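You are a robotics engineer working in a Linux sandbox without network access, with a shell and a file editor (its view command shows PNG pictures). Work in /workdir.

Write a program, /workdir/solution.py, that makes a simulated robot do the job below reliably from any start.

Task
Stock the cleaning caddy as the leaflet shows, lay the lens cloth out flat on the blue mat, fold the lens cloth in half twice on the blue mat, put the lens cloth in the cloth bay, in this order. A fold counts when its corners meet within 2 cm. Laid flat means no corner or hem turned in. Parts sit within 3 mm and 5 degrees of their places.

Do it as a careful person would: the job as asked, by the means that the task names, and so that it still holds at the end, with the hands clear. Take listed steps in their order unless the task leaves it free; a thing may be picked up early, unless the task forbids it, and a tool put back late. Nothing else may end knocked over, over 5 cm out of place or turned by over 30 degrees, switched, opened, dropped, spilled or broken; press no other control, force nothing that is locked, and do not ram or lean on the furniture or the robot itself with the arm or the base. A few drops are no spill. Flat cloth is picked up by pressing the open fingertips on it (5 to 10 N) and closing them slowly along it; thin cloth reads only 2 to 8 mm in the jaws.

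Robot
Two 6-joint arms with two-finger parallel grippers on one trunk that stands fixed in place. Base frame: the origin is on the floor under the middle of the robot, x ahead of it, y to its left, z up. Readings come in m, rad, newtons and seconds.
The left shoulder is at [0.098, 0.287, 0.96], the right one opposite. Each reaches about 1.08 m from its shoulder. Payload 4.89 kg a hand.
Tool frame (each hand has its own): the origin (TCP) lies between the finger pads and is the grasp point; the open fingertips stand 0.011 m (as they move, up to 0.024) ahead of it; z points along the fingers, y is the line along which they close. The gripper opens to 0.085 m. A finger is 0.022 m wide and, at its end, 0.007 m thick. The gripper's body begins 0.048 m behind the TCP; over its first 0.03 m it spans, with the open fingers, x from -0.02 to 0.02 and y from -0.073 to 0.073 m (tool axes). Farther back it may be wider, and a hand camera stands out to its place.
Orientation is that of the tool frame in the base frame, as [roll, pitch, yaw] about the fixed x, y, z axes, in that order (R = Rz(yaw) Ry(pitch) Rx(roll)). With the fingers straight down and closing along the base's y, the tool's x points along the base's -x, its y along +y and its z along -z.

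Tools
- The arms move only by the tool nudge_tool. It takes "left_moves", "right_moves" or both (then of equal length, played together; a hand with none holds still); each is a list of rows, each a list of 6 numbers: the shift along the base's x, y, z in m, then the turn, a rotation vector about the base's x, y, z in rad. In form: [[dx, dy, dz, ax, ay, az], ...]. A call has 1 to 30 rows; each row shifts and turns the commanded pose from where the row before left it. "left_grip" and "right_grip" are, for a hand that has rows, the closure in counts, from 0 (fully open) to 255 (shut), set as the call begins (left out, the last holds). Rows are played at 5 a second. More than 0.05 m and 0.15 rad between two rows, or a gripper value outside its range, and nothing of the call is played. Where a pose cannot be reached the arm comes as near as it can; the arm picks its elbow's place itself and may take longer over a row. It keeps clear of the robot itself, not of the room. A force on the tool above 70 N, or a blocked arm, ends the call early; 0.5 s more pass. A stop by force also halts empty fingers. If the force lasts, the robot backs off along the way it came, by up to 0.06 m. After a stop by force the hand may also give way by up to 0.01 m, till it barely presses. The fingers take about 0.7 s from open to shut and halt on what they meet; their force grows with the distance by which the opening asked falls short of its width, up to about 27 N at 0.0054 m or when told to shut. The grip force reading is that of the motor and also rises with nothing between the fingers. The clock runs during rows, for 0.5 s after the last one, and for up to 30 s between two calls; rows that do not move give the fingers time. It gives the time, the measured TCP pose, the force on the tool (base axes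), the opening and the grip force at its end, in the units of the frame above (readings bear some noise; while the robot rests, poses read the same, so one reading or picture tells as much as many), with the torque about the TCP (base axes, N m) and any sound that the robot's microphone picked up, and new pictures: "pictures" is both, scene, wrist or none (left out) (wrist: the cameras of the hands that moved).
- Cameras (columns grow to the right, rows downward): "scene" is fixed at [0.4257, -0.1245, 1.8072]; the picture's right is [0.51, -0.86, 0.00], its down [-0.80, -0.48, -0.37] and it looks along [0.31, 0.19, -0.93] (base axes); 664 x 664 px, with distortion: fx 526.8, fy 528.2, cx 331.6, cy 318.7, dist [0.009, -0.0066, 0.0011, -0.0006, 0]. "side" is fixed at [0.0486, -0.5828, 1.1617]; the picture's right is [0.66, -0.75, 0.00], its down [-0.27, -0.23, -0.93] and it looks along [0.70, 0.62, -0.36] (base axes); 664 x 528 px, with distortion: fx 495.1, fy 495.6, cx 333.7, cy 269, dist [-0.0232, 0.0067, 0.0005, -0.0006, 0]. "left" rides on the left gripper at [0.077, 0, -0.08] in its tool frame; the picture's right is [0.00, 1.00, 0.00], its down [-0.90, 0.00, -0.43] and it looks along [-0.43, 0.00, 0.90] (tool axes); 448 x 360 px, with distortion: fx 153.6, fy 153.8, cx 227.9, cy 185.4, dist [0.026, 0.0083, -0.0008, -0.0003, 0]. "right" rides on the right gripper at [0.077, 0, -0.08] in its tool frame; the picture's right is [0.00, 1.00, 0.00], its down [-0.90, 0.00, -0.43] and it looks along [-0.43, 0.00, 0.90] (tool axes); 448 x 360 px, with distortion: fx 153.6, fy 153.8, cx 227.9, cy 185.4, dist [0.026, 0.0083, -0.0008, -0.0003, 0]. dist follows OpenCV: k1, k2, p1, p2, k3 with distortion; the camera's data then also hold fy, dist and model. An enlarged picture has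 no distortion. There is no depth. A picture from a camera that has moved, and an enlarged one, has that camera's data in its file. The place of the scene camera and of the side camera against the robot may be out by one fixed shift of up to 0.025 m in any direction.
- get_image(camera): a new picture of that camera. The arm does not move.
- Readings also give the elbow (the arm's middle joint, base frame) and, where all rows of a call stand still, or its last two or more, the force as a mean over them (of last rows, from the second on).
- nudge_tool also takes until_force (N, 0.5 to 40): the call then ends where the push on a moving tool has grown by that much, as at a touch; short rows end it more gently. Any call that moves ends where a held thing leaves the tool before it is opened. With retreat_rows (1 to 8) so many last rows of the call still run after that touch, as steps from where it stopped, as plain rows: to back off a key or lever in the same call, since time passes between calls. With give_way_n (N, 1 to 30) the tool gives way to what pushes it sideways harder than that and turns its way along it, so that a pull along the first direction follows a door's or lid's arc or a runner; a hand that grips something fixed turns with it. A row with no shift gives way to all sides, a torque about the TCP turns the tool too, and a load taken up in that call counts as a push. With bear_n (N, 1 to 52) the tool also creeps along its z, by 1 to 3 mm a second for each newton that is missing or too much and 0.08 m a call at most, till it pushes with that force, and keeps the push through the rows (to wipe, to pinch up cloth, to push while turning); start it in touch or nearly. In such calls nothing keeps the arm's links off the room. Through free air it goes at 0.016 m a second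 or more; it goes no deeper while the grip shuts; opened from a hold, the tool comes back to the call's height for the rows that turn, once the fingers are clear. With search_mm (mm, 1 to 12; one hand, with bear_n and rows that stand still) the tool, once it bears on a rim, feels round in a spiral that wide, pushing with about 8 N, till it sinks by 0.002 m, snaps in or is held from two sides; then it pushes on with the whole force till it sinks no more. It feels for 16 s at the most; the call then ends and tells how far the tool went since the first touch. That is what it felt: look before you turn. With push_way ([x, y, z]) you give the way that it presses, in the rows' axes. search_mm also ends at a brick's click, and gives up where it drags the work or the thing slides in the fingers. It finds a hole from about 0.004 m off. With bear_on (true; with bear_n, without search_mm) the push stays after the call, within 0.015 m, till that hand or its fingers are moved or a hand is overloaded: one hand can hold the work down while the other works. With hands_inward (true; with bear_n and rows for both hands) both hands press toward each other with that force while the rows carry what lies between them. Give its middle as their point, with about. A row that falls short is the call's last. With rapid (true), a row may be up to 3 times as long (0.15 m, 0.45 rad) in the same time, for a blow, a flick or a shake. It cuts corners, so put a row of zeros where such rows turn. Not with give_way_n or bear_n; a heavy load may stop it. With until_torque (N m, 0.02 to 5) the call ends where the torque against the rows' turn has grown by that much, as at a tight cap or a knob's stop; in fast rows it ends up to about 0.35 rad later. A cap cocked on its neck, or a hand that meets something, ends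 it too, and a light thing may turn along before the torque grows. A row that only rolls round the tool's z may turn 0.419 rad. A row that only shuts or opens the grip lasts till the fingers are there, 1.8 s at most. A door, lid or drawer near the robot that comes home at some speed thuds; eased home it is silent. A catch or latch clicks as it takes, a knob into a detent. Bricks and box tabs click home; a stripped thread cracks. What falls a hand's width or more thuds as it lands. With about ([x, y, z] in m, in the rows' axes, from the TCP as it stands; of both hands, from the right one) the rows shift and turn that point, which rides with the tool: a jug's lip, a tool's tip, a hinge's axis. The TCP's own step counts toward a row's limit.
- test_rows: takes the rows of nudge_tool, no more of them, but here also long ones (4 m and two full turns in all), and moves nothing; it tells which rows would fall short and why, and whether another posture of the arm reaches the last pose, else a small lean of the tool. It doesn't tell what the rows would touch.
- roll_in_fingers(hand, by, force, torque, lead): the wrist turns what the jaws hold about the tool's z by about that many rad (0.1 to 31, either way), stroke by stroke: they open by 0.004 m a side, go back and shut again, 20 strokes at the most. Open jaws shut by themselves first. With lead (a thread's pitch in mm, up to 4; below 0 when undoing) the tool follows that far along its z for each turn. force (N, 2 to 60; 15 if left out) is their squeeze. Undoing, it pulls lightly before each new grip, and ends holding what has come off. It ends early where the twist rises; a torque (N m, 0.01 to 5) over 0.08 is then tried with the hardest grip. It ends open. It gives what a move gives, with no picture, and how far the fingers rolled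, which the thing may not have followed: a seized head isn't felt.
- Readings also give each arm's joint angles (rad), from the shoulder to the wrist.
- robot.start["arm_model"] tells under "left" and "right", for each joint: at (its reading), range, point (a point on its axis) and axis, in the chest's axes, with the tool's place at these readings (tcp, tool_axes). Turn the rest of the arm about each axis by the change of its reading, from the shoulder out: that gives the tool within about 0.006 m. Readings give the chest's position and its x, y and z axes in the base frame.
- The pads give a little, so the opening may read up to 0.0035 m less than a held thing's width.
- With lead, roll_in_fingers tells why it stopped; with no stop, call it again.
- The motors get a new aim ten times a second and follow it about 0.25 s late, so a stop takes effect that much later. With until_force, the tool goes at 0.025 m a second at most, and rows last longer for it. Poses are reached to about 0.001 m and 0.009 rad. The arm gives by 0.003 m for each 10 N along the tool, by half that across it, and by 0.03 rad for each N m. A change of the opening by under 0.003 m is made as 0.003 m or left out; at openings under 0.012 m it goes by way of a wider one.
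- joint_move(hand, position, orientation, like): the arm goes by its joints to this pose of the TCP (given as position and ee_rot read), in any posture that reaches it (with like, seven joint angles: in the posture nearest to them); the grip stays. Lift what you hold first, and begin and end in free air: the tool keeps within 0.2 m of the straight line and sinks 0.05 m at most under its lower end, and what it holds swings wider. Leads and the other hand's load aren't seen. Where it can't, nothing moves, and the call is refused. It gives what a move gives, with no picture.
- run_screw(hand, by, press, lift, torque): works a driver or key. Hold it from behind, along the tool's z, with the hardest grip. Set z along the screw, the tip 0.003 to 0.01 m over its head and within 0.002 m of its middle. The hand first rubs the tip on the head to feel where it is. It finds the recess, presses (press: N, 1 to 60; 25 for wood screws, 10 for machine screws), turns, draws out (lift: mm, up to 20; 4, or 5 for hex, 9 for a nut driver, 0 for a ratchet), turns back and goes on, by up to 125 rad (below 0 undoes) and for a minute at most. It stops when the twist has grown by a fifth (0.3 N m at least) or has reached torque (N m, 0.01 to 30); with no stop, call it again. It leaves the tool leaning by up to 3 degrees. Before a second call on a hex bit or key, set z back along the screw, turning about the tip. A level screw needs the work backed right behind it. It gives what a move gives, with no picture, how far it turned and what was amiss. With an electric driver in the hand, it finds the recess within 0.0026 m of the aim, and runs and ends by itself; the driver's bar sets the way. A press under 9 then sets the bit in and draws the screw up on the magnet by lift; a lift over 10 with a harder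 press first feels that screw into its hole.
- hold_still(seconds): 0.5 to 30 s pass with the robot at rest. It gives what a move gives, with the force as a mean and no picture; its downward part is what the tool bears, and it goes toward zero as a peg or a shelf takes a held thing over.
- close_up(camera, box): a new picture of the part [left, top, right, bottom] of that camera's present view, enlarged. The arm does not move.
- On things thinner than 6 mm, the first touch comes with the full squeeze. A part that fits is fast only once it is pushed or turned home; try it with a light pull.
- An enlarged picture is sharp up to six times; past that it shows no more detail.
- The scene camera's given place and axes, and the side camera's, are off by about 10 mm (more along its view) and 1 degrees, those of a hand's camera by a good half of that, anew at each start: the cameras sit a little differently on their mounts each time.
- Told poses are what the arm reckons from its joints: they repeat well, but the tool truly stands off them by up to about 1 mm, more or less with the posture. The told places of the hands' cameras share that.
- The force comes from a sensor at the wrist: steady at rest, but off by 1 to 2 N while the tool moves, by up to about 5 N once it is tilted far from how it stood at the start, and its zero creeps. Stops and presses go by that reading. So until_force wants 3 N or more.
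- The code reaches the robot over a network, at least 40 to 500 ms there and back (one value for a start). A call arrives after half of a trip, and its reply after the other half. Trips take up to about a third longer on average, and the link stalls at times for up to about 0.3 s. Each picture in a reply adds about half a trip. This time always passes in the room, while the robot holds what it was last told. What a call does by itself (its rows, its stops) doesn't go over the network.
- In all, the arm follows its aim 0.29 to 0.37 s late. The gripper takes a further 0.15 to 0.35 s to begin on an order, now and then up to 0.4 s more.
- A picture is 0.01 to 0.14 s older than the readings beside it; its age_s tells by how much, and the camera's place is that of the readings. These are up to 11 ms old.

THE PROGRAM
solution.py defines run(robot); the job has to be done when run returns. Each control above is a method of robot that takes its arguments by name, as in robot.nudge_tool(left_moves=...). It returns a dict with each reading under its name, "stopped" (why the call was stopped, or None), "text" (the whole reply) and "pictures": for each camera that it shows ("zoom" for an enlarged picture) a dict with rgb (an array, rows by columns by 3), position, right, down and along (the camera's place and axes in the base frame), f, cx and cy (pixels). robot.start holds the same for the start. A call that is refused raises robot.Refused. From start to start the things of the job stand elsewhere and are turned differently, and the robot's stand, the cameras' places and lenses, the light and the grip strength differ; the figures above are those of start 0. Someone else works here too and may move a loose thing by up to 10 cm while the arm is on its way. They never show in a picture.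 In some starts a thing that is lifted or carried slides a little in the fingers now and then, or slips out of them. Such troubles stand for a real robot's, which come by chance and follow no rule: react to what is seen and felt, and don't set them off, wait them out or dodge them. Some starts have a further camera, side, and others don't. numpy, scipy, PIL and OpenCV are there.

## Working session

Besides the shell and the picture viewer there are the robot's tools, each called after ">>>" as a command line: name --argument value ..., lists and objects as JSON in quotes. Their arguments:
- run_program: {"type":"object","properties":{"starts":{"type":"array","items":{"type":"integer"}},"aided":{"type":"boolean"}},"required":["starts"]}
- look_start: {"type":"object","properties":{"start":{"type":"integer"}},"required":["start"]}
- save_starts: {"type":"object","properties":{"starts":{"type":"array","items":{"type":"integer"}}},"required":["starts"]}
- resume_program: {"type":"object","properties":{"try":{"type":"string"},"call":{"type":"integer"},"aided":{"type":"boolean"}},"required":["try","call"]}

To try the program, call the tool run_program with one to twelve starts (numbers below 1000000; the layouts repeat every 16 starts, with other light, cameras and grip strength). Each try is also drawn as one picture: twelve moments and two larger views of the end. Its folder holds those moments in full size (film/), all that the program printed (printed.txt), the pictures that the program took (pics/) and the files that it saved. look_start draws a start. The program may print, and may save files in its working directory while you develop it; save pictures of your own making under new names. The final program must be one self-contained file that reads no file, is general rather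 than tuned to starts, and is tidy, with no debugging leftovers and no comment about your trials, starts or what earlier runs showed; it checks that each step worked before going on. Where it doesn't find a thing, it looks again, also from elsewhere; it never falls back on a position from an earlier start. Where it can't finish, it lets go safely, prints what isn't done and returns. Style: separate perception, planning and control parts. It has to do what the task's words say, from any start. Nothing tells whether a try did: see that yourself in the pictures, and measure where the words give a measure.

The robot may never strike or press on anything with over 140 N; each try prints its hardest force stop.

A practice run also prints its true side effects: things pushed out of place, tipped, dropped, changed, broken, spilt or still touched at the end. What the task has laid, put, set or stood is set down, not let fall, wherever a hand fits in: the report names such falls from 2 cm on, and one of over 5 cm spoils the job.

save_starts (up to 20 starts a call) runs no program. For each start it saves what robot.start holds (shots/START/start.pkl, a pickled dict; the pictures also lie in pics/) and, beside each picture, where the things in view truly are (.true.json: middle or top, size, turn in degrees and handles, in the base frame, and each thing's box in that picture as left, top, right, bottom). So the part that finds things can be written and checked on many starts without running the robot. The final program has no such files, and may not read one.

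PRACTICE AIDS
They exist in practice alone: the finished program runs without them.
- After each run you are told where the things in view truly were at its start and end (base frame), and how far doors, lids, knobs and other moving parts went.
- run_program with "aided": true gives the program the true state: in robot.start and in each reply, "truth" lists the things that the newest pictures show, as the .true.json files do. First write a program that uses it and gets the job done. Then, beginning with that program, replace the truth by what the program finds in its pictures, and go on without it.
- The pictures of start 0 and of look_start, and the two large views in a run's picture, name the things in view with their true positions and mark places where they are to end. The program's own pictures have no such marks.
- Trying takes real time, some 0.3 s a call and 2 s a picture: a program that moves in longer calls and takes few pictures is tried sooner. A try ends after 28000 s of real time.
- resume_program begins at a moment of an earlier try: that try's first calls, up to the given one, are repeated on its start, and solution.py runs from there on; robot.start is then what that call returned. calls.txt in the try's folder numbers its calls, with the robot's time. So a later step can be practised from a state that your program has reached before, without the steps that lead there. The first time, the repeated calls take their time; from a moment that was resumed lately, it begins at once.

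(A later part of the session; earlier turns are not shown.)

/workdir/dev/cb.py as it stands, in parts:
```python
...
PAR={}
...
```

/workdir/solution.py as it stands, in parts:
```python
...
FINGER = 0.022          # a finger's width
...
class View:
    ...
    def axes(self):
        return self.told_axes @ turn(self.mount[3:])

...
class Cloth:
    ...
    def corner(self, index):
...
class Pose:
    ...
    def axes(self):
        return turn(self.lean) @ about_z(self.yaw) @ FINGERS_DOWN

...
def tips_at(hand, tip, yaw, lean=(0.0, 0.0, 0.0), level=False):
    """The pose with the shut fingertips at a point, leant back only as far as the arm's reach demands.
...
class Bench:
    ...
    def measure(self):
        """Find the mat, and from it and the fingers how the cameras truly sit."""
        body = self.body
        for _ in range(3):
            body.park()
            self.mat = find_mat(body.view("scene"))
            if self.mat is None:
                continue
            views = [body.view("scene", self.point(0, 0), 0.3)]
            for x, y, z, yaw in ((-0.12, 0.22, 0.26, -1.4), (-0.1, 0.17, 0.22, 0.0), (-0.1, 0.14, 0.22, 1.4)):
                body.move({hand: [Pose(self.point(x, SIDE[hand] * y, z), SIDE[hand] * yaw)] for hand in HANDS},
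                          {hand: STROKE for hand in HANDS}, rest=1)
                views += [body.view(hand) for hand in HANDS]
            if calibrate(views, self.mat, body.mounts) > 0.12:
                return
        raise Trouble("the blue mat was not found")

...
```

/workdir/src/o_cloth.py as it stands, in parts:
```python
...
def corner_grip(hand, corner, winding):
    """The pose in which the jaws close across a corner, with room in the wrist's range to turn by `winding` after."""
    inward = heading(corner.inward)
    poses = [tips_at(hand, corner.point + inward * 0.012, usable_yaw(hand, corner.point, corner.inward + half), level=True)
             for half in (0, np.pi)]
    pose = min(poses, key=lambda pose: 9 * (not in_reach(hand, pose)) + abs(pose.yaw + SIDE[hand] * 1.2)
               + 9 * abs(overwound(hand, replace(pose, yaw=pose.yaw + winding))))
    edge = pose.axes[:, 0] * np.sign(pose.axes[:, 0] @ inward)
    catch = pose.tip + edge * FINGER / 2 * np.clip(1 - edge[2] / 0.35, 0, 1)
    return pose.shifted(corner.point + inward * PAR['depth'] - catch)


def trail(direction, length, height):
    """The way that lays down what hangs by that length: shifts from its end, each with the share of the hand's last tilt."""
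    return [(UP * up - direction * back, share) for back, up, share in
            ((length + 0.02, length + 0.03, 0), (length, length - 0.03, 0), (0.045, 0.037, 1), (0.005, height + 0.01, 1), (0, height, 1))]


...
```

```bash
cd /workdir && cat dev/e23.py dev/cb.py dev/dbg.py
```

```text
X=np.array([1.,0,0]); Y=np.array([0,1.,0])
def r1(b,bench):
    b.park(); c=look_at_cloth(bench)
    cs=sight_corners(bench,'left',c.middle,0.19); A=max(cs,key=lambda k:min(k.notch,1)+50*k.point[2])
    a=min(sight_corners(bench,'left',A.point,0.05),key=lambda k:norm(k.point-A.point)); a=replace(A,point=a.point,inward=a.inward); tl=corner_turn('left',a,1)
    if not take_raised_corner(bench,'left',a,tl): return
    p=b.pose('left'); u=a.unfolded; T=at(p.tip,a.point[2])
    log(b.move({'left':[tips_at('left',T+u*k+UP*h,p.yaw,leaning(u,t)) for k,h,t in ((0.4,0.06,0.35),(0.8,0.04,0.7),(1.15,0.012,0.9))]},step=0.02))
    if not holds(b,'left'): return
    c=look_at_cloth(bench); H=b.tip('left'); cs=[c.corner(i) for i in c.tips]
    def fit(k): return min(k.notch,1)-abs(norm(k.point-H)-0.26)*15
    B=max(cs,key=fit); B=max(sight_corners(bench,'right',B.point,0.07),key=fit); tr=corner_turn('right',B,1)
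    if not take_raised_corner(bench,'right',B,tr): return
    s=span_now(b); L=0.29; yaws=np.array([b.pose('left').yaw+tl,b.pose('right').yaw+tr])
    end=Span(at(bench.point(0.128,0),level(bench)),np.pi/2,0.25,yaws-np.pi/2)
    top=replace(end,middle=at(bench.point(-0.12,0),level(bench)+L+0.04),width=0.255)
    if follow(b,[s,replace(s.shifted(UP*0.08),width=min(s.width,top.width)),top]): return
    top=draw_taut(b,top,0.30)
    return lay_span(b,top,replace(end,width=top.width),X,L,0.004)
def mid(side): return side[len(side)//2]
def fold_two(b,bench,a,c,w,F,x,L,tilt,h):
    s=best_span(at(a,level(bench)),at(c,level(bench))); P={k:on_fingertips(p) for k,p in s.poses(True).items()}; log('span',s,workable(P))
    come_over(b,P,w); pinch(b,P,w,F); log('pinch',[b.opening(k) for k in HANDS])
    s=span_now(b); s=replace(s,width=s.width-0.003); top=replace(s.shifted(UP*(L+0.03)),angle=np.pi/2); log(follow(b,[s,s.shifted(UP*(L+0.02)),top],0.025)); top=draw_taut(b,top,s.width+0.025)
    return lay_span(b,top,replace(top,middle=at(bench.point(x,0),level(bench)),tilt=-tilt),-X,L,h)
def run(robot):
    b,bench,n=setup(robot); depth,drop,t1,f2,w2,F2,cy,ins=VAR[n]; log(VAR[n]); PAR.update(depth=depth,drop={'left':drop,'right':drop+0.002})
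    try:
        bench.measure()
        if not r1(b,bench): return
        c=look(b,bench,'r1'); l,r=mid(side_toward(c,Y)),mid(side_toward(c,-Y)); u=unit(l-r)
        fold_two(b,bench,l-u*0.016,r+u*0.016,0.05,7,-0.12,0.13,t1,0.012); c=look(b,bench,'f1',level(bench)+0.004)
        u=unit(side_toward(c,Y).mean(0)-side_toward(c,-Y).mean(0)); m=(side_toward(c,Y).mean(0)+side_toward(c,-Y).mean(0))/2
        e=side_toward(c,X); e=unit(e[0]-e[-1]); v=np.cross(e,UP); v*=np.sign(v[0]); near,far=c.edge(m,-v),c.edge(m,v); log(near,far)
        if f2=='two': fold_two(b,bench,near+v*0.018,far-v*0.038,w2,F2,-0.08,0.13,t1,0.014)
        else:
            P=at(near+f2*(far-near),level(bench)+0.002); p=on_fingertips(tips_at('right',P,bearing(v),level=True)); come_over(b,{'right':p},w2); pinch(b,{'right':p},w2,F2); log('pinch',b.opening('right'))
            b.move({'right':[tips_at('right',P+UP*0.16,p.yaw)]},step=0.02); log(lay_by_hand(b,'right',at(bench.point(-0.08,0),level(bench)),np.pi/2,-X,0.13,0.016,t1),b.opening('right')); let_go(b,['right'],-X)
        c=look(b,bench,'f2',level(bench)+0.008); side=side_toward(c,-X); v=np.cross(UP,unit(side[-1]-side[0])); K=c.edge(c.middle,-v); fl=bench.mat[3]; yaw=bearing(v)+np.pi/2
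        if cy=='face':
            w=0.04; th=0.7; M=at(K+v*(ins+w/2*np.cos(th)),fl+(w/2+0.007)*np.sin(th)+0.0005); p=tips_at('right',M,yaw,leaning(-v,th)); q=p.shifted(-v*(ins+0.015))
            come_over(b,{'right':q},w); b.move({'right':[q,p]},step=0.01,rest=1); log(b.force('right')); b.jaws({'right':0.02}); b.jaws({'right':0})
        else:
            w=0.036; p=tips_at('right',at(K+v*ins,fl+0.004),yaw); come_over(b,{'right':p},w); pinch(b,{'right':p},w,4)
        log('carry',b.opening('right')); T=b.tip('right'); b.move({'right':[tips_at('right',T+v*0.04+UP*0.07,yaw),tips_at('right',T+v*0.08+UP*0.19,yaw)]},step=0.02); wpic(b,'right','hang',0.1)
        Bay=TRUTH['cloth bay']; E=np.array(Bay['top']); t=wrap(np.radians(Bay['yaw']),np.pi/4); d=-heading(t)
        log(lay_by_hand(b,'right',E+d*0.058,t+np.pi/2,d,0.135,0.02,0.25),b.opening('right'),b.force('right')); b.stay(['right'],2,{'right':0.03}); b.move({'right':[b.pose('right').raised(0.08)]},step=0.02); look(b,bench,'bay',0.752,E)
    finally: dump(bench)
VAR={14:(.019,.004,.3,.5,.05,7,'face',.008),30:(.019,.004,.6,.5,.07,10,'face',.015),62:(.019,.005,.0,'two',.05,7,'sq',.010),78:(.021,.004,.3,.4,.06,10,'sq',.006),
     1:(.019,.004,.3,'two',.06,10,'face',.008),17:(.019,.005,.6,.55,.06,7,'sq',.010),33:(.021,.003,.3,.5,.04,10,'face',.004),
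     2:(.019,.004,.6,'two',.06,7,'face',.012),18:(.019,.004,.3,.5,.06,10,'sq',.014),12:(.019,.004,.3,.45,.05,10,'face',.012),28:(.021,.005,.6,'two',.05,10,'sq',.008),11:(.019,.005,.3,.6,.05,7,'face',.008)}
def level(bench): return bench.mat[3]+CLOTH_THICKNESS
NS=[0]
def look(b,bench,tag,z=None,M=None):
    b.park(); z=z or level(bench)
    c=find_cloth(b.view('scene'),z); v=b.view('scene',c.middle,0.26); c=find_cloth(v,z); cl(tag)
    K=c.outline[c.corners]; T=own()
    log('   spread %.3f'%c.spread,'chords',np.array([norm(s[0]-s[-1]) for s in c.sides]),'rect',np.round(cv2.minAreaRect(c.outline[:,:2].astype(np.float32))[1],3),'folds',len(c.folds),'gaps',np.round([norm(T[i]-T[j])*1000 for i,j in ((0,3),(1,2),(0,1),(2,3),(0,2),(1,3))]),'err',np.array([norm((T-k)[:,:2]).min() for k in K])*1000)
    M=bench.point(0,0) if M is None else M; im=topview(v,M,0.25).copy()
    for k in T: cv2.circle(im,(int((M[1]+.25-k[1])*1000),int((M[0]+.25-k[0])*1000)),4,(255,0,0),1)
    NS[0]+=1; cv2.imwrite('t%d%s.png'%(NS[0],tag),im[:,:,::-1]); return c
def rise(b,d=np.zeros(3)): b.move({h:[b.pose(h).shifted(d*0.01+UP*0.03),tips_at(h,b.tip(h)+UP*0.09,b.pose(h).yaw,b.pose(h).lean)] for h in HANDS},step=0.02)
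def spots(c,side,inside,aside):
    out=[]
    for k,e in ((side[0],unit(side[-1]-side[0])),(side[-1],unit(side[0]-side[-1]))):
        n=np.cross(UP,unit(side[-1]-side[0]))
        p=c.edge(k+e*0.03+n*max(inside,0.02),-e)+e*aside
        out.append(c.edge(p,-n)+n*inside)
    return out
def side_toward(c,d): return max(c.sides,key=lambda s:s.mean(0)@d)
def wpic(b,h,tag,r=0.05):
    NS[0]+=1; save('w%d%s'%(NS[0],tag),b.view(h,b.tip(h),r))
def peek(b,tag,P,rad=0.25,z=0.745):
    v=b.view('scene',at(P,z),rad*1.1); cl(tag); im=topview(v,P,rad,z).copy()
    for j,k in enumerate(own()): cv2.putText(im,'ABCD'[j],(int((P[1]+rad-k[1])*250/rad)-4,int((P[0]+rad-k[0])*250/rad)+4),0,0.4,(255,0,0),1)
    NS[0]+=1; cv2.imwrite('t%d%s.png'%(NS[0],tag),im[:,:,::-1]); return v
def setup(robot,clear=True,caddy=False):
    robot=Spy(robot); b=Body(robot); bench=Bench(b); M=TRUTH['blue mat']['top']; bench.mat=np.array([M[0],M[1],0,M[2]])
    b.move({'right':[parked('right')],'left':[Pose(np.array([0.55,0.45,1.0]),0.0)]},step=0.14,rapid=True); b.view('scene')
    if clear:
        ps=[TRUTH[k.name] for k in KINDS if k.name in TRUTH and TRUTH[k.name]['centre'][1]<own()[0][1]+0.07]
        for t in sorted(ps,key=lambda t:t['centre'][0]):
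            P=np.array(t['centre']); P[2]-=0.024*('blower' in t['name']); y=wrap(np.radians(t['yaw'])+np.pi/2,np.pi/2) if 'tissue' in t['name'] else 0.0
            p=tips_at('left',at(P,P[2]+0.003),y); b.move({'left':[p.raised(0.12),p.raised(0.1),p]},{'left':0.065},step=0.12,spin=0.4,rapid=True); b.jaws({'left':0})
            b.move({'left':[p.raised(0.13),Pose(np.array([0.48,P[1]+0.05,0.93]),y)]},step=0.14,rapid=True); b.jaws({'left':0.065})
    return b,bench,int(os.getcwd().split('start')[-1])
PAR={}
def cors(cs,views):
    T=own(); log('[%d %.0f] corners'%(CLOCK[1],CLOCK[0]))
    for c in cs:
        j=norm(T-c.point).argmin(); log('    ',c.point,'in %.0f ang %.0f notch %.2f side %d'%(np.degrees(c.inward),np.degrees(c.angle),c.notch,c.side),c.unfolded[:2],'ABCD'[j],np.round((c.point-T[j])*1000,1) if norm(c.point-T[j])<0.02 else '')

import builtins, os, pickle, time
np.set_printoptions(precision=4, suppress=True, linewidth=170)
_log=open('log.txt','w')
def log(*a): builtins.print(*a,file=_log,flush=True)
def variant(): return int(os.getcwd().split('start')[-1].split('_')[0])//16
TRUTH={}; CLOCK=[0,0]
class Spy:
    def __init__(s,r): s._r=r; s.start=r.start; s.Refused=r.Refused; s._n(r.start)
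    def _n(s,x):
        for t in x.get('truth') or []: TRUTH[t['name']]=t
        if 'clock' in x: CLOCK[0]=x['clock']
        if x.get('stopped'): log('   [%d %.0f] stopped:'%(CLOCK[1],CLOCK[0]),x['stopped'][:150])
        s.text=x.get('text','')
        if 'short' in s.text and not x.get('stopped'): log('   [%d] text:'%CLOCK[1],s.text[:400].replace('\n',' '))
        return x
    def __getattr__(s,n):
        f=getattr(s._r,n)
        def g(**k): CLOCK[1]+=1; return s._n(f(**k))
        return g
def own(): return np.array(TRUTH['lens cloth']['own_corners'])
def cl(tag=''):
    t=TRUTH['lens cloth']; log('[%d %.0f]'%(CLOCK[1],CLOCK[0]),tag,'cloth',t['own_corners'],t.get('lies_open'),t.get('top_z'))
def save(name,v): cv2.imwrite(name+'.png',v.rgb[:,:,::-1].astype(np.uint8))
def topview(v,P,rad,z=0.744,n=500):
    a=np.linspace(rad,-rad,n); X,Y=np.meshgrid(P[0]+a,P[1]+a,indexing='ij')
    return v.sample(v.pixel(np.stack([X,Y,X*0+z],-1))).astype(np.uint8)
def top(b,name,P,rad=0.25):
    v=b.view('scene',P,rad*1.2); cl(name); cv2.imwrite(name+'.png',topview(v,P,rad)[:,:,::-1])
def wz(b,name,h='left'): save(name,b.view(h,b.tip(h),0.05))
def err(p,tag):
    t=TRUTH[p.kind.name]; log('[%d %.0f]'%(CLOCK[1],CLOCK[0]),tag,p.kind.name,'%.2f'%p.score,np.round((p.foot+p.axes[:,2]*p.kind.height/2-t['centre'])*1000,1),'tilt',t['tilt'])
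def cad(b,tag,goal=None):
    t=TRUTH['cleaning caddy']; c=b.caddy
    log('[%d %.0f]'%(CLOCK[1],CLOCK[0]),tag,'caddy %.2f'%c.score,c.pose,'top %.4f'%c.top,'err',np.round((c.pose[:2]-t['centre'][:2])*1000,1),round(np.degrees(c.pose[2])-t['yaw'],1),goal)
VIEWS=[]
_view=Body.view
def _v(self,camera,*a):
    v=_view(self,camera,*a); VIEWS.append((CLOCK[1],camera,v,dict(TRUTH))); return v
Body.view=_v
def dump(bench=None):
    out=[dict(call=c,camera=k,rgb=v.rgb.astype(np.uint8),position=v.told_place,right=v.told_axes[:,0],down=v.told_axes[:,1],along=v.told_axes[:,2],f=v.focal[0],fy=v.focal[1],cx=v.centre[0]+.5,cy=v.centre[1]+.5,dist=v.dist,mount=v.mount,hand=v.hand and (v.hand.position,v.hand.axes,v.hand.opening),truth=t) for c,k,v,t in VIEWS]
    pickle.dump(dict(views=out,mat=bench and bench.mat),open('views.pkl','wb'))
```

```bash
cd /workdir && cat src/a_head.py src/b_things.py src/c_geom.py src/h_cloth.py src/m_arm.py src/s_control.py
```

```text
"""Stock the cleaning caddy, lay the lens cloth flat, fold it twice and put it in the cloth bay.

The file has five parts: the things of the job, geometry, perception, planning, and control with the job's steps.
"""
from dataclasses import dataclass, field, replace
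from functools import cache, cached_property, partial
from itertools import product

import cv2
import numpy as np
from scipy.ndimage import maximum_filter1d, uniform_filter1d
from scipy.optimize import least_squares
from scipy.sparse import csgraph, csr_matrix
from scipy.spatial.transform import Rotation

# ---------------------------------------------------------------- the robot and the things of the job

HANDS = ("left", "right")
SIDE = {"left": 1, "right": -1}
UPPER_ARM, FOREARM = 0.425, 0.392
STROKE = 0.085          # the widest opening of the jaws
FINGER = 0.022          # a finger's width
TIP = 0.023             # the shut fingertips, ahead of the TCP
PAD_END = 0.0095        # the end of an open pad's face, ahead of the TCP
MOUNT_ERROR = {"scene": [0.015, 0.015, 0.02] + [0.015] * 3,
               "left": [0.005] * 3 + [0.008] * 3,
               "right": [0.005] * 3 + [0.008] * 3}

BENCH_HEIGHT = 0.74     # a first guess; the height that counts is measured
MAT = 0.38
MAT_THICKNESS = 0.002
LEAFLET = [(x, y, 0.3) for x in (0.235, 0.4) for y in (-0.3, 0.3)]    # its room behind the mat
CLOTH = 0.30
CLOTH_THICKNESS = 0.0025

CADDY = (0.20, 0.33)    # its own y runs from the cloth bay to the wells
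CADDY_HEIGHT = 0.030
BAY = (0.192, 0.1895)
BAY_MIDDLE = -0.0663
BAY_FLOOR = 0.004
WELL_DEPTH = 0.025


@dataclass(frozen=True)
class Kind:
    """A part for the caddy. Its shape is a stack of convex pieces, each a colour and rings of (height, radius)."""
    name: str
    well: tuple             # its place in the caddy's frame, as the leaflet shows it
    pieces: tuple
    grip_height: float      # of the fingertips over its foot
    grip_width: float
    length: float = 0.0     # of a box, along its own y; the radii are then half its thickness

    @property
    def height(self):
        return self.pieces[-1][1][-1][0]

    @property
    def radius(self):
        return max(radius for _, rings in self.pieces for _, radius in rings)


def bottle(colour):
    return ((colour, ((0, 0.018), (0.029, 0.018))), ("white", ((0.029, 0.018), (0.060, 0.018))),
            (colour, ((0.060, 0.018), (0.064, 0.018), (0.075, 0.010))), ("white", ((0.075, 0.010), (0.091, 0.0097))))


KINDS = (   # in the leaflet's order
    Kind("air blower", (0.064, 0.131), (
        ("red", ((0.006, 0.018), (0.015, 0.022), (0.028, 0.024), (0.048, 0.024), (0.060, 0.0225), (0.074, 0.0155),
                 (0.0835, 0.006))), ("black", ((0.0835, 0.004), (0.122, 0.0015)))), 0.086, 0.007),
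    Kind("rinse bottle", (0.0, 0.133), bottle("white"), 0.036, 0.036),
    Kind("lens cleaner bottle", (-0.066, 0.133), bottle("blue"), 0.036, 0.036),
    Kind("loupe", (0.028, 0.071), (
        ("black", ((0, 0.021), (0.030, 0.021), (0.038, 0.016))), ("black", ((0.038, 0.016), (0.0545, 0.0158))),
        ("glass", ((0.0545, 0.0115), (0.055, 0.0115)))), 0.036, 0.032),
    Kind("lens brush", (-0.024, 0.071), (
        ("orange", ((0, 0.012), (0.051, 0.012), (0.060, 0.009))), ("metal", ((0.060, 0.009), (0.070, 0.009))),
        ("grey", ((0.070, 0.009), (0.088, 0.012), (0.094, 0.0105)))), 0.034, 0.024),
    Kind("swab tube", (-0.072, 0.071), (
        ("green", ((0, 0.015), (0.030, 0.015))), ("white", ((0.030, 0.015), (0.062, 0.015))),
        ("green", ((0.062, 0.015), (0.070, 0.015))), ("white", ((0.070, 0.0155), (0.084, 0.0153)))), 0.046, 0.031),
    Kind("lens tissue pack", (0.0783, 0.0645), (("purple", ((0, 0.011), (0.072, 0.011))),), 0.040, 0.022, 0.056),
)


# ---------------------------------------------------------------- geometry

UP = np.array([0.0, 0.0, 1.0])


def turn(vector):
    return Rotation.from_rotvec(np.asarray(vector, float)).as_matrix()


def about_z(angle):
    c, s = np.cos(angle), np.sin(angle)
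    return np.array([[c, -s, 0.0], [s, c, 0.0], [0.0, 0.0, 1.0]])


def heading(angle):
    return np.array([np.cos(angle), np.sin(angle), 0.0])


def bearing(vector):
    return np.arctan2(vector[1], vector[0])


def wrap(angle, half=np.pi):
    return (angle + half) % (2 * half) - half


def norm(vector):
    return np.linalg.norm(vector, axis=-1)


def unit(vector):
    vector = np.asarray(vector, float)
    return vector / np.maximum(norm(vector), 1e-12)[..., None]


def at(point, z):
    """The point's x and y at height z."""
    return np.array([point[0], point[1], z])


def placed(points, pose, z=0.0):
    """Points of a thing's own frame in the base frame; pose is (x, y, yaw)."""
    return np.asarray(points, float) @ about_z(pose[2]).T + [pose[0], pose[1], z]


def local(points, pose, z=0.0):
    return (np.asarray(points, float) - [pose[0], pose[1], z]) @ about_z(pose[2])


def circle(x, y, radius, z, count):
    angles = np.arange(count) * 2 * np.pi / count
    return np.column_stack([x + radius * np.cos(angles), y + radius * np.sin(angles), np.full(count, z)])


def rectangle(x, y, size, z):
    return np.array([[x + i * size[0] / 2, y + j * size[1] / 2, z] for i, j in ((-1, -1), (1, -1), (1, 1), (-1, 1))])


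def along_outline(corners, step):
    """Points spread along a closed polygon, and its direction at each."""
    points, directions = [], []
    for a, b in zip(corners, np.roll(corners, -1, axis=0)):
        count = max(1, int(round(norm(b - a) / step)))
        points.append(a + np.outer((np.arange(count) + 0.5) / count, b - a))
        directions.append(np.tile(unit(b - a), (count, 1)))
    return np.vstack(points), np.vstack(directions)

# ---------------------------------------------------------------- perception: the cloth

class Plan:
    """A view laid out on a level plane, a millimetre a cell; rows run along x and columns along y."""
    CELL = 0.001

    def __init__(self, view, middle, radius):
        steps = np.arange(-radius, radius, self.CELL)
        self.origin = middle - [radius, radius, 0]
        pixels = view.pixel(middle + np.stack(np.meshgrid(steps, steps, [0], indexing="ij"), axis=-1)[:, :, 0])
        self.rgb = view.sample(pixels) * view.shows(pixels)[..., None]

    def points(self, cells):
        return self.origin + self.CELL * np.column_stack([cells, np.zeros(len(cells))])


def yellow(rgb):
    red, green, blue = np.moveaxis(cv2.GaussianBlur(rgb, (0, 0), 1.0), -1, 0)
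    return ((np.minimum(red, green) - blue) / (red + green + blue + 20) > 0.15) & (green > 0.68 * red)


def evenly(outline, step):
    """A closed outline, smoothed, counter-clockwise and with its points one step apart."""
    outline = uniform_filter1d(outline, 3, axis=0, mode="wrap")
    if np.cross(outline, np.roll(outline, -1, axis=0))[:, 2].sum() < 0:
        outline = outline[::-1]
    closed = np.vstack([outline, outline[:1]])
    lengths = np.r_[0, np.cumsum(norm(np.diff(closed, axis=0)))]
    return np.column_stack([np.interp(np.arange(0, lengths[-1], step), lengths, c) for c in closed.T])


@dataclass
class Corner:
    """A sharp place of the cloth's outline."""
    point: np.ndarray
    inward: float       # the direction that halves it
    angle: float
    notch: float        # how sharply the outline bends in beside it, as it does where one layer lies across another
    side: int           # 1 if the notch follows it counter-clockwise round the cloth, else -1
    unfolded: np.ndarray    # the shift that would take it back over the next edge, if that is the fold of its flap

    @property
    def turned(self):
        return self.notch > 0.6


class Cloth:
    """The cloth as it shows from above: its outline, and the lines of shade that folds draw on it."""
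    STEP = 0.002

    def __init__(self, plan, cells):
        self.outline = evenly(plan.points(cells), self.STEP)
        mask = cv2.fillPoly(np.zeros(plan.rgb.shape[:2], np.uint8), [cells[:, ::-1].astype(np.int32)], 1)
        self.middle = plan.points(np.argwhere(mask)).mean(axis=0)
        self.spread = mask.sum() * plan.CELL ** 2 / CLOTH ** 2
        inner = cv2.erode(mask, np.ones((5, 5), np.uint8)).astype(np.float32)
        light = np.log(plan.rgb[..., :2].mean(axis=-1) + 10).astype(np.float32) * inner
        fine, coarse = (cv2.GaussianBlur(light, (0, 0), size) / (cv2.GaussianBlur(inner, (0, 0), size) + 1e-6) for size in (2, 12))
        self.shade = (coarse - fine) * inner
        self.folds = plan.points(np.argwhere(self.shade > 0.07))

    def bends(self, length):
        """How far the outline turns at each point, over a length to either side; above 0 at a corner, below at a notch."""
        count = round(length / self.STEP)
        before, after = self.outline - np.roll(self.outline, count, axis=0), np.roll(self.outline, -count, axis=0) - self.outline
        return wrap(bearing(after.T) - bearing(before.T))

    def at(self, index):
        return np.take(self.outline, index, axis=0, mode="wrap")

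    @cached_property
    def tips(self):
        """The outline's sharp places, as indices."""
        bends = self.bends(0.01)
        return np.flatnonzero((bends > 0.8) & (bends == maximum_filter1d(bends, 11, mode="wrap")))

    def corner(self, index):
        bends = self.bends(0.008)
        runs = {side: 1 + ((side * (self.tips - index) - 1) % len(self.outline)).min() for side in (1, -1)}
        notches = {side: -np.take(bends, index + side * np.arange(min(runs[side], 13)), mode="wrap").min() for side in runs}
        side = max(notches, key=notches.get)
        point, end = self.at(index), index - side * min(runs[-side], 75)
        across = np.cross(UP, unit(self.at(end - side * 40) - self.at(end - side * 5)))
        before, after = (unit(self.at(index + k * 5) - self.at(index + k)) for k in (-1, 1))
        return Corner(point, bearing(before + after), np.arccos(before @ after), notches[side], side,
                      2 * across * ((self.at(end - side * 5) - point) @ across))

    @cached_property
    def corners(self):
        """The four points of the outline that span the most, as indices in the outline's order."""
        hull = np.sort(cv2.convexHull(self.outline[:, :2].astype(np.float32), returnPoints=False)[:, 0])
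        points = self.outline[hull]
        ways = points[None] - points[:, None]
        areas = np.cross(ways[:, :, None], ways[:, None])[..., 2]
        a, b = np.unravel_index(np.ptp(areas, axis=2).argmax(), ways.shape[:2])
        return np.sort(hull[[a, b, areas[a, b].argmin(), areas[a, b].argmax()]])

    @cached_property
    def sides(self):
        """The outline from each of the four corners to the next."""
        ends = [*self.corners, self.corners[0] + len(self.outline)]
        return [self.at(range(a, b + 1)) for a, b in zip(ends, ends[1:])]

    def edge(self, point, direction):
        """Where the way from a point along a direction last leaves the cloth."""
        offsets = self.outline - point
        aside = abs(offsets @ np.cross(UP, direction))
        return point + direction * (offsets @ direction)[aside <= max(self.STEP, aside.min())].max()


def find_cloth(view, z):
    """The largest yellow patch that a view shows, taken to lie at a height, or None."""
    patches = blobs(yellow(view.rgb), 150)
    if not patches:
        return None
    points = view.on_plane(patches[0], z)
    plan = Plan(view, (points.min(axis=0) + points.max(axis=0)) / 2, min(0.3, np.ptp(points, axis=0).max() / 2 + 0.02))
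    patches = blobs(yellow(plan.rgb), 1500)
    return Cloth(plan, patches[0][:, ::-1]) if patches else None


def find_corners(views, z):
    """The corners of the cloth that show in both of two views, each at its own height."""
    seen = []
    for view in views:
        cloth = find_cloth(view, z)
        seen.append([cloth.corner(index) for index in cloth.tips if view.shows(view.pixel(cloth.at(index)), 10)] if cloth else [])
    corners = []
    for a, b in product(*seen):
        rays = np.column_stack([views[0].place - a.point, b.point - views[1].place])
        shares = np.linalg.lstsq(rays, b.point - a.point, rcond=None)[0]
        point = a.point + shares[0] * rays[:, 0]
        miss = norm(rays @ shares - b.point + a.point)
        if miss < 0.004 and abs(wrap(a.inward - b.inward)) < 0.5 and -0.02 < point[2] - z < 0.05:
            corners.append(replace(max(a, b, key=lambda corner: corner.notch), point=point,
                                   inward=a.inward + wrap(b.inward - a.inward) / 2, angle=(a.angle + b.angle) / 2))
    return corners


# ---------------------------------------------------------------- planning: poses and reach

FINGERS_DOWN = np.diag([-1.0, 1.0, -1.0])


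@dataclass
class Pose:
    """A hand's pose: fingers down, turned by yaw (0: closing along y, camera toward the robot), then leant."""
    position: np.ndarray
    yaw: float
    lean: np.ndarray = field(default_factory=lambda: np.zeros(3))

    @property
    def axes(self):
        return turn(self.lean) @ about_z(self.yaw) @ FINGERS_DOWN

    @property
    def tip(self):
        return self.position + TIP * self.axes[:, 2]

    def shifted(self, shift):
        return Pose(self.position + shift, self.yaw, self.lean)

    def raised(self, height):
        return self.shifted(UP * height)

    def toward(self, other, share):
        return Pose(self.position + share * (other.position - self.position),
                    self.yaw + share * (other.yaw - self.yaw), self.lean + share * (other.lean - self.lean))


def leaning(direction, angle):
    """The lean that tips the hand's body toward a direction."""
    return np.cross(UP, unit(direction)) * angle


def arm_root(hand):
    return np.array([0.06, 0.42 * SIDE[hand], 0.96])


def arm_bearing(hand, point):
    """The direction of the arm's plane when its wrist stands over the point."""
    way = (np.asarray(point)[:2] - arm_root(hand)[:2])
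    return bearing(way) + SIDE[hand] * np.arcsin(min(1.0, 0.134 / norm(way)))


def usable_yaw(hand, point, yaw):
    """The same turn of the hand, counted from the middle of the wrist's range."""
    middle = arm_bearing(hand, point)
    return middle + wrap(yaw - middle)


def wrist_joints(hand, pose):
    """The forearm's end, the two wrist joints after it, and the direction of the arm's plane."""
    fingers = pose.axes[:, 2]
    second = pose.position - 0.242 * fingers
    plane = heading(arm_bearing(hand, second))
    across = np.cross(UP, plane)
    first = second - 0.1 * unit(np.cross(fingers, across))
    return first + 0.134 * SIDE[hand] * across, first, second, plane


def stretch(hand, pose):
    """How far the arm is stretched in a pose: 1 with a straight elbow."""
    return norm(wrist_joints(hand, pose)[0] - arm_root(hand)) / (UPPER_ARM + FOREARM)


def arm_balls(hand, pose):
    """Middles and radii of balls that fill the arm from the elbow to the fingers."""
    end, first, second, plane = wrist_joints(hand, pose)
    way = end - arm_root(hand)
    length = norm(way)
    along = min(UPPER_ARM, (UPPER_ARM ** 2 - FOREARM ** 2 + length ** 2) / (2 * length))
    elbow = arm_root(hand) + unit(way) * along + np.cross(unit(way), np.cross(UP, plane)) * np.sqrt(UPPER_ARM ** 2 - along ** 2)
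    x, y, z = pose.axes.T
    links = ((elbow, end, 0.05), (end, first + 0.1 * (first - end), 0.05), (first, second + 0.2 * (second - first), 0.05),
             (second, pose.position - 0.1 * z, 0.045), (pose.position - 0.07 * z - 0.05 * y, pose.position - 0.07 * z + 0.05 * y, 0.025),
             (pose.position - 0.08 * z, pose.position - 0.08 * z + 0.08 * x, 0.03))
    return np.vstack([np.linspace(a, b, 6) for a, b, _ in links]), np.repeat([radius for _, _, radius in links], 6)


def arms_apart(poses):
    """The gap between the two arms in these poses."""
    (left, left_radii), (right, right_radii) = (arm_balls(hand, poses[hand]) for hand in HANDS)
    return (norm(left[:, None] - right) - left_radii[:, None] - right_radii).min()


def overwound(hand, pose):
    """How far a pose's yaw lies beyond the wrist's range."""
    roll = pose.yaw - bearing(wrist_joints(hand, pose)[3])
    return roll - np.clip(roll, -2.98, 2.98)


def in_reach(hand, pose):
    return stretch(hand, pose) < 0.975 and not overwound(hand, pose)


def tips_at(hand, tip, yaw, lean=(0.0, 0.0, 0.0), level=False):
    """The pose with the shut fingertips at a point, leant back only as far as the arm's reach demands.

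    With `level` the added lean keeps both fingertips at one height.
    """
    back = arm_bearing(hand, tip)
    if level:
        back += wrap(yaw - back, np.pi / 2)
    for angle in np.arange(0, 1.45, 0.02):
        pose = Pose(np.asarray(tip, float), yaw, np.asarray(lean, float) + leaning(-heading(back), angle))
        pose = pose.shifted(-TIP * pose.axes[:, 2])
        if stretch(hand, pose) < 0.975:
            break
    return pose


def tip_setback(opening):
    """How far the fingertips stand behind their shut place at this opening."""
    return 0.011 * (opening / STROKE) ** 2.7


def parked(hand):
    return Pose(np.array([0.42, 0.5 * SIDE[hand], 1.05]), 0.0)


# ---------------------------------------------------------------- control: hands and cameras

class Trouble(Exception):
    """A step that did not work and cannot be put right."""


class Body:
    """The robot's hands and cameras, with their newest readings."""

    def __init__(self, robot):
        self.robot = robot
        self.readings = dict(robot.start)
        self.mounts = {camera: np.zeros(6) for camera in MOUNT_ERROR}
        self.first_views = {camera: self.view(camera) for camera in self.mounts}

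    def note(self, reply):
        self.readings.update({key: value for key, value in reply.items() if key.startswith(HANDS)})
        return reply

    def state(self, hand):
        axes = Rotation.from_euler("xyz", self.readings[hand + "_ee_rot"]).as_matrix()
        return HandState(np.array(self.readings[hand + "_position"], float), axes, self.opening(hand))

    def pose(self, hand):
        state = self.state(hand)
        across = np.cross(-UP, state.axes[:, 2])
        lean = unit(across) * np.arctan2(norm(across), -state.axes[2, 2])
        yaw = bearing(-(turn(-lean) @ state.axes)[:, 0])
        return Pose(state.position, usable_yaw(hand, state.position, yaw), lean)

    def tip(self, hand):
        return self.pose(hand).tip

    def opening(self, hand):
        return self.readings[hand + "_opening"]

    def force(self, hand):
        return np.array(self.readings[hand + "_force"], float)

    def view(self, camera, point=None, radius=None):
        """A new picture; with a point, an enlarged one of what lies within the radius round it."""
        hand = self.state(camera) if camera in HANDS else None
        if point is None:
            picture = self.robot.get_image(camera=camera)["pictures"][camera]
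        else:
            first = self.first_views[camera]
            if hand:
                point = first.hand.position + first.hand.axes @ hand.axes.T @ (point - hand.position)
            picture = self.robot.close_up(camera=camera, box=first.box(point, radius))["pictures"]["zoom"]
        return View(picture, self.mounts[camera], hand)

    def play(self, rows, openings=None, **options):
        """Play rows for one hand or both; gives the reason if they were stopped."""
        grips = {hand + "_grip": int(np.clip(round(255 * (1 - opening / STROKE)), 0, 255))
                 for hand, opening in (openings or {}).items()}
        for first in range(0, max(map(len, rows.values())), 30):
            moves = {hand + "_moves": np.asarray(part[first:first + 30], float).tolist() for hand, part in rows.items()}
            reply = self.note(self.robot.nudge_tool(**moves, **grips, **options))
            if reply["stopped"]:
                return reply["stopped"]
        return None

    def rows_for(self, ways, step, spin):
        """Rows that take each hand through its list of poses, the hands in time with each other."""
        rows = {hand: [] for hand in ways}
        now = {hand: self.pose(hand) for hand in ways}
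        for poses in zip(*ways.values()):
            goal = dict(zip(ways, poses))
            count = int(max(max(norm(goal[h].position - now[h].position) / step,
                                np.hypot(goal[h].yaw - now[h].yaw, norm(goal[h].lean - now[h].lean)) / spin)
                            for h in ways)) + 1
            for hand in ways:
                between = [now[hand].toward(goal[hand], k / count) for k in range(count + 1)]
                rows[hand] += [np.r_[b.position - a.position, Rotation.from_matrix(b.axes @ a.axes.T).as_rotvec()]
                               for a, b in zip(between, between[1:])]
            now = goal
        return rows

    def move(self, ways, openings=None, step=0.045, spin=0.14, rest=0, **options):
        """Take the hands through their poses; gives the reason if they did not get there."""
        rows = self.rows_for(ways, step, spin)
        stopped = self.play({hand: part + [np.zeros(6)] * rest for hand, part in rows.items()}, openings, **options)
        if not stopped and any(norm(self.pose(hand).position - ways[hand][-1].position) > 0.015 for hand in ways):
            return "the arm fell short"
        return stopped

    def shift(self, shifts, count, openings=None, **options):
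        rows = {hand: [np.r_[np.asarray(shift, float) / count, 0, 0, 0]] * count for hand, shift in shifts.items()}
        return self.play(rows, openings, **options)

    def stay(self, hands, count=1, openings=None, **options):
        return self.shift({hand: np.zeros(3) for hand in hands}, count, openings, **options)

    def jaws(self, openings):
        return self.stay(openings, 1, openings)

    def park(self, hands=HANDS):
        """Up, and back to where the arms hide nothing from the scene camera."""
        ways = {}
        for hand in hands:
            now = self.pose(hand)
            ways[hand] = [tips_at(hand, at(now.tip, max(now.tip[2], 0.93)), now.yaw, now.lean), parked(hand)]
        return self.move(ways)
```

```bash
cd /workdir && cat mw.py mt.py build.sh; cat dev/e19.py | head -100
```

```text
#!/usr/bin/env python3
"""mw.py out height perrow batch pattern starts... : pictures (w*, t*) matching a regex, in order"""
import sys,cv2,numpy as np,glob,re,os
out,H,per,batch,pat=sys.argv[1],int(sys.argv[2]),int(sys.argv[3]),sys.argv[4],sys.argv[5]; groups=[]
for s in sys.argv[6:]:
    fs=sorted([f for f in glob.glob(f'runs/{batch}_start{s}/[tw][0-9]*.png') if re.search(pat,os.path.basename(f))],key=lambda f:int(re.search(r'/[tw](\d+)',f)[1])); ims=[]
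    for f in fs:
        i=cv2.imread(f)
        if i.shape[1]>i.shape[0]: d=(i.shape[1]-i.shape[0])//2; i=i[:,d:d+i.shape[0]]
        i=cv2.resize(i,(H,H),interpolation=cv2.INTER_AREA); cv2.putText(i,s+' '+os.path.basename(f)[1:-4],(3,14),0,0.45,(255,0,255),1); ims.append(i)
    if ims: groups.append(np.hstack(ims))
rows=[np.hstack(groups[k:k+per]) for k in range(0,len(groups),per)]
W=max(r.shape[1] for r in rows)
cv2.imwrite(out,np.vstack([np.pad(r,((0,0),(0,W-r.shape[1]),(0,0))) for r in rows]))
#!/usr/bin/env python3
"""mt.py out height batch starts... : one row per start of its t*.png"""
import sys,cv2,numpy as np,glob,re,os
out,H,batch=sys.argv[1],int(sys.argv[2]),sys.argv[3]; rows=[]; skip=int(os.environ.get('SKIP',1)); most=int(os.environ.get('MOST',7))
for s in sys.argv[4:]:
    fs=sorted(glob.glob(f'runs/{batch}_start{s}/t[0-9]*.png'),key=lambda f:int(re.search(r'/t(\d+)',f)[1]))[skip:]; ims=[]
    for f in fs:
        i=cv2.resize(cv2.imread(f),(H,H),interpolation=cv2.INTER_AREA); cv2.putText(i,s+' '+os.path.basename(f)[1:-4],(3,14),0,0.45,(255,0,255),1); ims.append(i)
    rows+=[np.hstack(ims[k:k+most]) for k in range(0,len(ims),most)]
W=max(r.shape[1] for r in rows)
cv2.imwrite(out,np.vstack([np.pad(r,((0,0),(0,W-r.shape[1]),(0,0))) for r in rows]))
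#!/bin/bash
# build.sh [extra dev files]: concatenates src and the extras
cd /workdir; cat src/*.py > lib.py; cat lib.py "$@" > solution.py
def level(bench): return bench.mat[3]+CLOTH_THICKNESS
NS=[0]
def look(b,bench,tag,z=None):
    b.park(); z=z or level(bench)
    c=find_cloth(b.view('scene'),z); v=b.view('scene',c.middle,0.26); c=find_cloth(v,z); cl(tag)
    K=c.outline[c.corners]; T=own()
    log('   spread %.3f'%c.spread,'chords',np.array([norm(s[0]-s[-1]) for s in c.sides]),'arcs',np.array([len(s)*c.STEP for s in c.sides]),'folds',len(c.folds),'err',np.array([norm((T-k)[:,:2]).min() for k in K])*1000)
    im=topview(v,bench.point(0,0),0.25).copy(); M=bench.point(0,0)
    for k in T: cv2.circle(im,(int((M[1]+.25-k[1])*1000),int((M[0]+.25-k[0])*1000)),4,(255,0,0),1)
    NS[0]+=1; cv2.imwrite('t%d%s.png'%(NS[0],tag),im[:,:,::-1]); return c
def follow(b,stops,twists=None,step=0.03,**k):
    P=[s.poses(twists=twists) for s in spans_along(stops)]
    r=b.move({h:[p[h] for p in P] for h in HANDS},step=step+0.005,**k)
    if r: log('   follow:',r)
    return r
def pinch(b,poses,w,force=7):
    b.move({h:[p.raised(0.003-tip_setback(w))] for h,p in poses.items()},{h:w for h in poses})
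    b.stay(poses,5,bear_n=force,push_way=DOWN); b.stay(poses,2,{h:0 for h in poses},bear_n=force,push_way=DOWN); log('pinched',[(h,b.opening(h),round(norm(poses[h].lean),2)) for h in poses])
def over(b,poses,w):
    r=b.move({h:[tips_at(h,p.tip+UP*0.13,p.yaw,p.lean),p.raised(0.04)] for h,p in poses.items()},{h:w for h in poses})
    if r: log('   over:',r)
def now(b): return Span.between(b.tip('left'),b.tip('right'))
def taut(b,s,most):
    n=int(min(30,(most-s.width)/0.003))
    if n>0: b.shift({h:s.outward(h)*0.0015*n for h in HANDS},n,until_force=4)
    w=now(b).width; log('taut %.3f'%w,[b.opening(h) for h in HANDS]); return replace(s,width=w-0.006)
def hang_lay(b,bench,s,end,sign,twists=None,length=0.28):
    s=replace(s,width=s.width-0.004); up=s.shifted(UP*0.1)
    top=Span(at(bench.point(-0.03,0),level(bench)+length+0.045),end.angle,s.width); top.middle[1]=end.middle[1]
    follow(b,[s,up,top],twists); top=taut(b,top,0.30); end=replace(end,width=top.width); d=sign*end.ahead
    flat=replace(end,tilt=0)
    follow(b,[top,flat.shifted(-d*(length+0.03)+UP*(length+0.03)),flat.shifted(-d*length+UP*(length-0.025)),end.shifted(-d*0.05+UP*0.04),end.shifted(-d*0.005+UP*0.02)],twists)
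    return end
def down(b,s,z,twists=None):
    P={h:on_fingertips(p).raised(z) for h,p in s.poses(twists=twists).items()}; b.move({h:[p] for h,p in P.items()},step=0.01); return P
def rise(b,d=np.zeros(3)): b.move({h:[b.pose(h).shifted(d*0.01+UP*0.03),tips_at(h,b.tip(h)+UP*0.09,b.pose(h).yaw,b.pose(h).lean)] for h in HANDS},step=0.02)
def heap(b,bench,tilt,ang):
    c=look(b,bench,'heap',bench.height+0.01)
    log('scene',[(c.outline[i][:2],round(c.notch(i),2),round(np.degrees(bearing(c.inward(i))))) for i in c.tips])
    bench.look_down('left',c.middle-[0.09,0.04,0]); v=b.view('left',c.middle,0.19); save('heapw',v); c=find_cloth(v,bench.height+0.012)
    log([(c.outline[i][:2],round(c.notch(i),2),round(np.degrees(bearing(c.inward(i))))) for i in c.tips])
    A,B=sorted(sorted(c.tips,key=c.notch)[-2:],key=lambda i:-c.outline[i][1])
    n=c.inward(A); P=at(c.outline[A]+0.012*n,bench.height+0.009); pl=tips_at('left',P,usable_yaw('left',P,bearing(-n)),level=True)
    n=c.inward(B); P=at(c.outline[B]+0.018*n,bench.height+0.0045); pr=on_fingertips(tips_at('right',P,arm_bearing('right',P)+0.25,level=True))
    log('A',pl.tip-own()[0],pl.yaw,'B',pr.tip-own()[1],pr.yaw,pr.lean)
    over(b,{'left':pl},0.055); b.move({'left':[pl]},step=0.03)
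    for w in (0.035,0.015,0): b.jaws({'left':w})
    log('A',b.opening('left'))
    over(b,{'right':pr},0.05); pinch(b,{'right':pr},0.05)
    s=now(b); tw={h:b.pose(h).yaw-s.angle for h in HANDS}; s=replace(s,width=min(s.width,0.204))
    end=hang_lay(b,bench,s,Span(at([0.69,bench.mat[1]+0.0],level(bench)),np.pi/2+ang,0,-tilt),-1,tw)
    down(b,end,0.006,tw); b.stay(HANDS,2,{h:0.035 for h in HANDS}); rise(b,-end.ahead)
def spots(c,side,inside,aside):
    out=[]
    for k,e in ((side[0],unit(side[-1]-side[0])),(side[-1],unit(side[0]-side[-1]))):
        n=np.cross(UP,unit(side[-1]-side[0]))
        p=c.edge(k+e*0.03+n*max(inside,0.02),-e)+e*aside
        out.append(c.edge(p,-n)+n*inside)
    return out
def spans_on(a,b): return [Span(at((a+b)/2,a[2]),np.pi/2+wrap(bearing(p-q)-np.pi/2),norm(a-b)) for p,q in ((a,b),(b,a))]
def best_span(a,b):
    def cost(s):
        P=s.poses(True); return sum(norm(p.lean) for p in P.values())+abs(s.angle-np.pi/2)*0.3+5*(not workable(P))
    return min(spans_on(a,b),key=cost)
def side_toward(c,d): return max(c.sides,key=lambda s:s.mean(0)@d)
def hem_round(b,bench,c,d,sign,style,m):
    w=0.045; s=best_span(*spots(c,side_toward(c,d),w/2+m,0.014)); P={h:on_fingertips(p) for h,p in s.poses(True).items()}; log('span',s)
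    over(b,P,w); pinch(b,P,w)
    tilt={'a':0.26,'b':-0.5,'c':0,'d':-0.5,'e':-0.9,'f':0.6}[style]
    end=hang_lay(b,bench,now(b),Span(at(bench.point(sign*0.10,0),level(bench)),np.pi/2,0,sign*tilt),sign); d=sign*end.ahead
    if style in 'ac':
        down(b,end,0.001); b.stay(HANDS,4,bear_n=4,push_way=DOWN); b.stay(HANDS,5,{h:0.085 if style=='a' else w for h in HANDS},bear_n=4,push_way=DOWN)
        if style=='a': b.shift({h:d*0.03 for h in HANDS},5,bear_n=4,push_way=DOWN)
    else:
        down(b,end,0.018 if style=='d' else 0.005); b.stay(HANDS,2,{h:0.03 for h in HANDS})
    rise(b,d)
def smooth(b,bench,c,d,dist,inside=0.007,force=3):
    s=best_span(*spots(c,side_toward(c,d),inside,0.016)); d=s.ahead*np.sign(s.ahead@d); s=replace(s,tilt=0.2*np.sign(s.ahead@d))
    e=replace(s.shifted(d*dist),width=s.width+0.006); lean={h:p.lean for h,p in e.poses().items()}
    P={h:on_fingertips(tips_at(h,s.tip(h),p.yaw,p.lean)) for h,p in e.poses().items()}
    over(b,P,0); b.move({h:[p.raised(0.003)] for h,p in P.items()},step=0.02); b.stay(HANDS,3,bear_n=force,push_way=DOWN)
    b.shift({h:e.tip(h)-s.tip(h) for h in HANDS},6,bear_n=force,push_way=DOWN); log('smoothed',[(b.force(h),round(norm(P[h].lean),2)) for h in HANDS]); rise(b)
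def run(robot):
    robot=Spy(robot); b=Body(robot); bench=Bench(b); n=int(os.getcwd().split('start')[-1]); X=np.array([1.,0,0]); Y=np.array([0,1.,0])
    sign,style,m,tilt=VAR[n]; log(VAR[n])
    try:
        bench.measure(); heap(b,bench,tilt,0.0); c=look(b,bench,'r1')
        hem_round(b,bench,c,Y,sign,style,m); c=look(b,bench,'r2'+style)
        smooth(b,bench,c,sign*X,0.04); c=look(b,bench,'s')
        hem_round(b,bench,c,-X,sign,style,m); c=look(b,bench,'r3')
        smooth(b,bench,c,sign*X,0.04); c=look(b,bench,'s')
    finally: dump(bench)
VAR={14:(-1,'a',.002,.6),30:(-1,'b',.006,.6),46:(-1,'c',.006,.6),62:(-1,'d',.006,.3),78:(-1,'e',.006,.3),94:(-1,'f',-.008,.9),
     2:(1,'b',.006,.6),18:(1,'d',.002,.6),34:(1,'e',.002,.9),1:(1,'b',-.008,.3),17:(-1,'b',.002,.9),33:(1,'c',.002,.6)}
```

```bash
cd /workdir && python3 - <<'E'
import re
s=open('src/o_cloth.py').read()
old=s[s.index("    edge = pose.axes[:, 0] * np.sign"):s.index("def trail(")]
new='''    for _ in range(3):
        edge = pose.axes[:, 0] * np.sign(pose.axes[:, 0] @ inward)
        catch = edge * FINGER / 2 * np.clip(1 - edge[2] / 0.35, 0, 1)
        pose = tips_at(hand, corner.point + inward * PAR['depth'] - catch, pose.yaw, level=True)
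    return pose


'''
s=s.replace(old,new)
open('src/o_cloth.py','w').write(s)
E
./build.sh dev/dbg.py dev/cb.py dev/e23.py && python3 -c "import ast;ast.parse(open('solution.py').read())"
```

```text
(no output)
```

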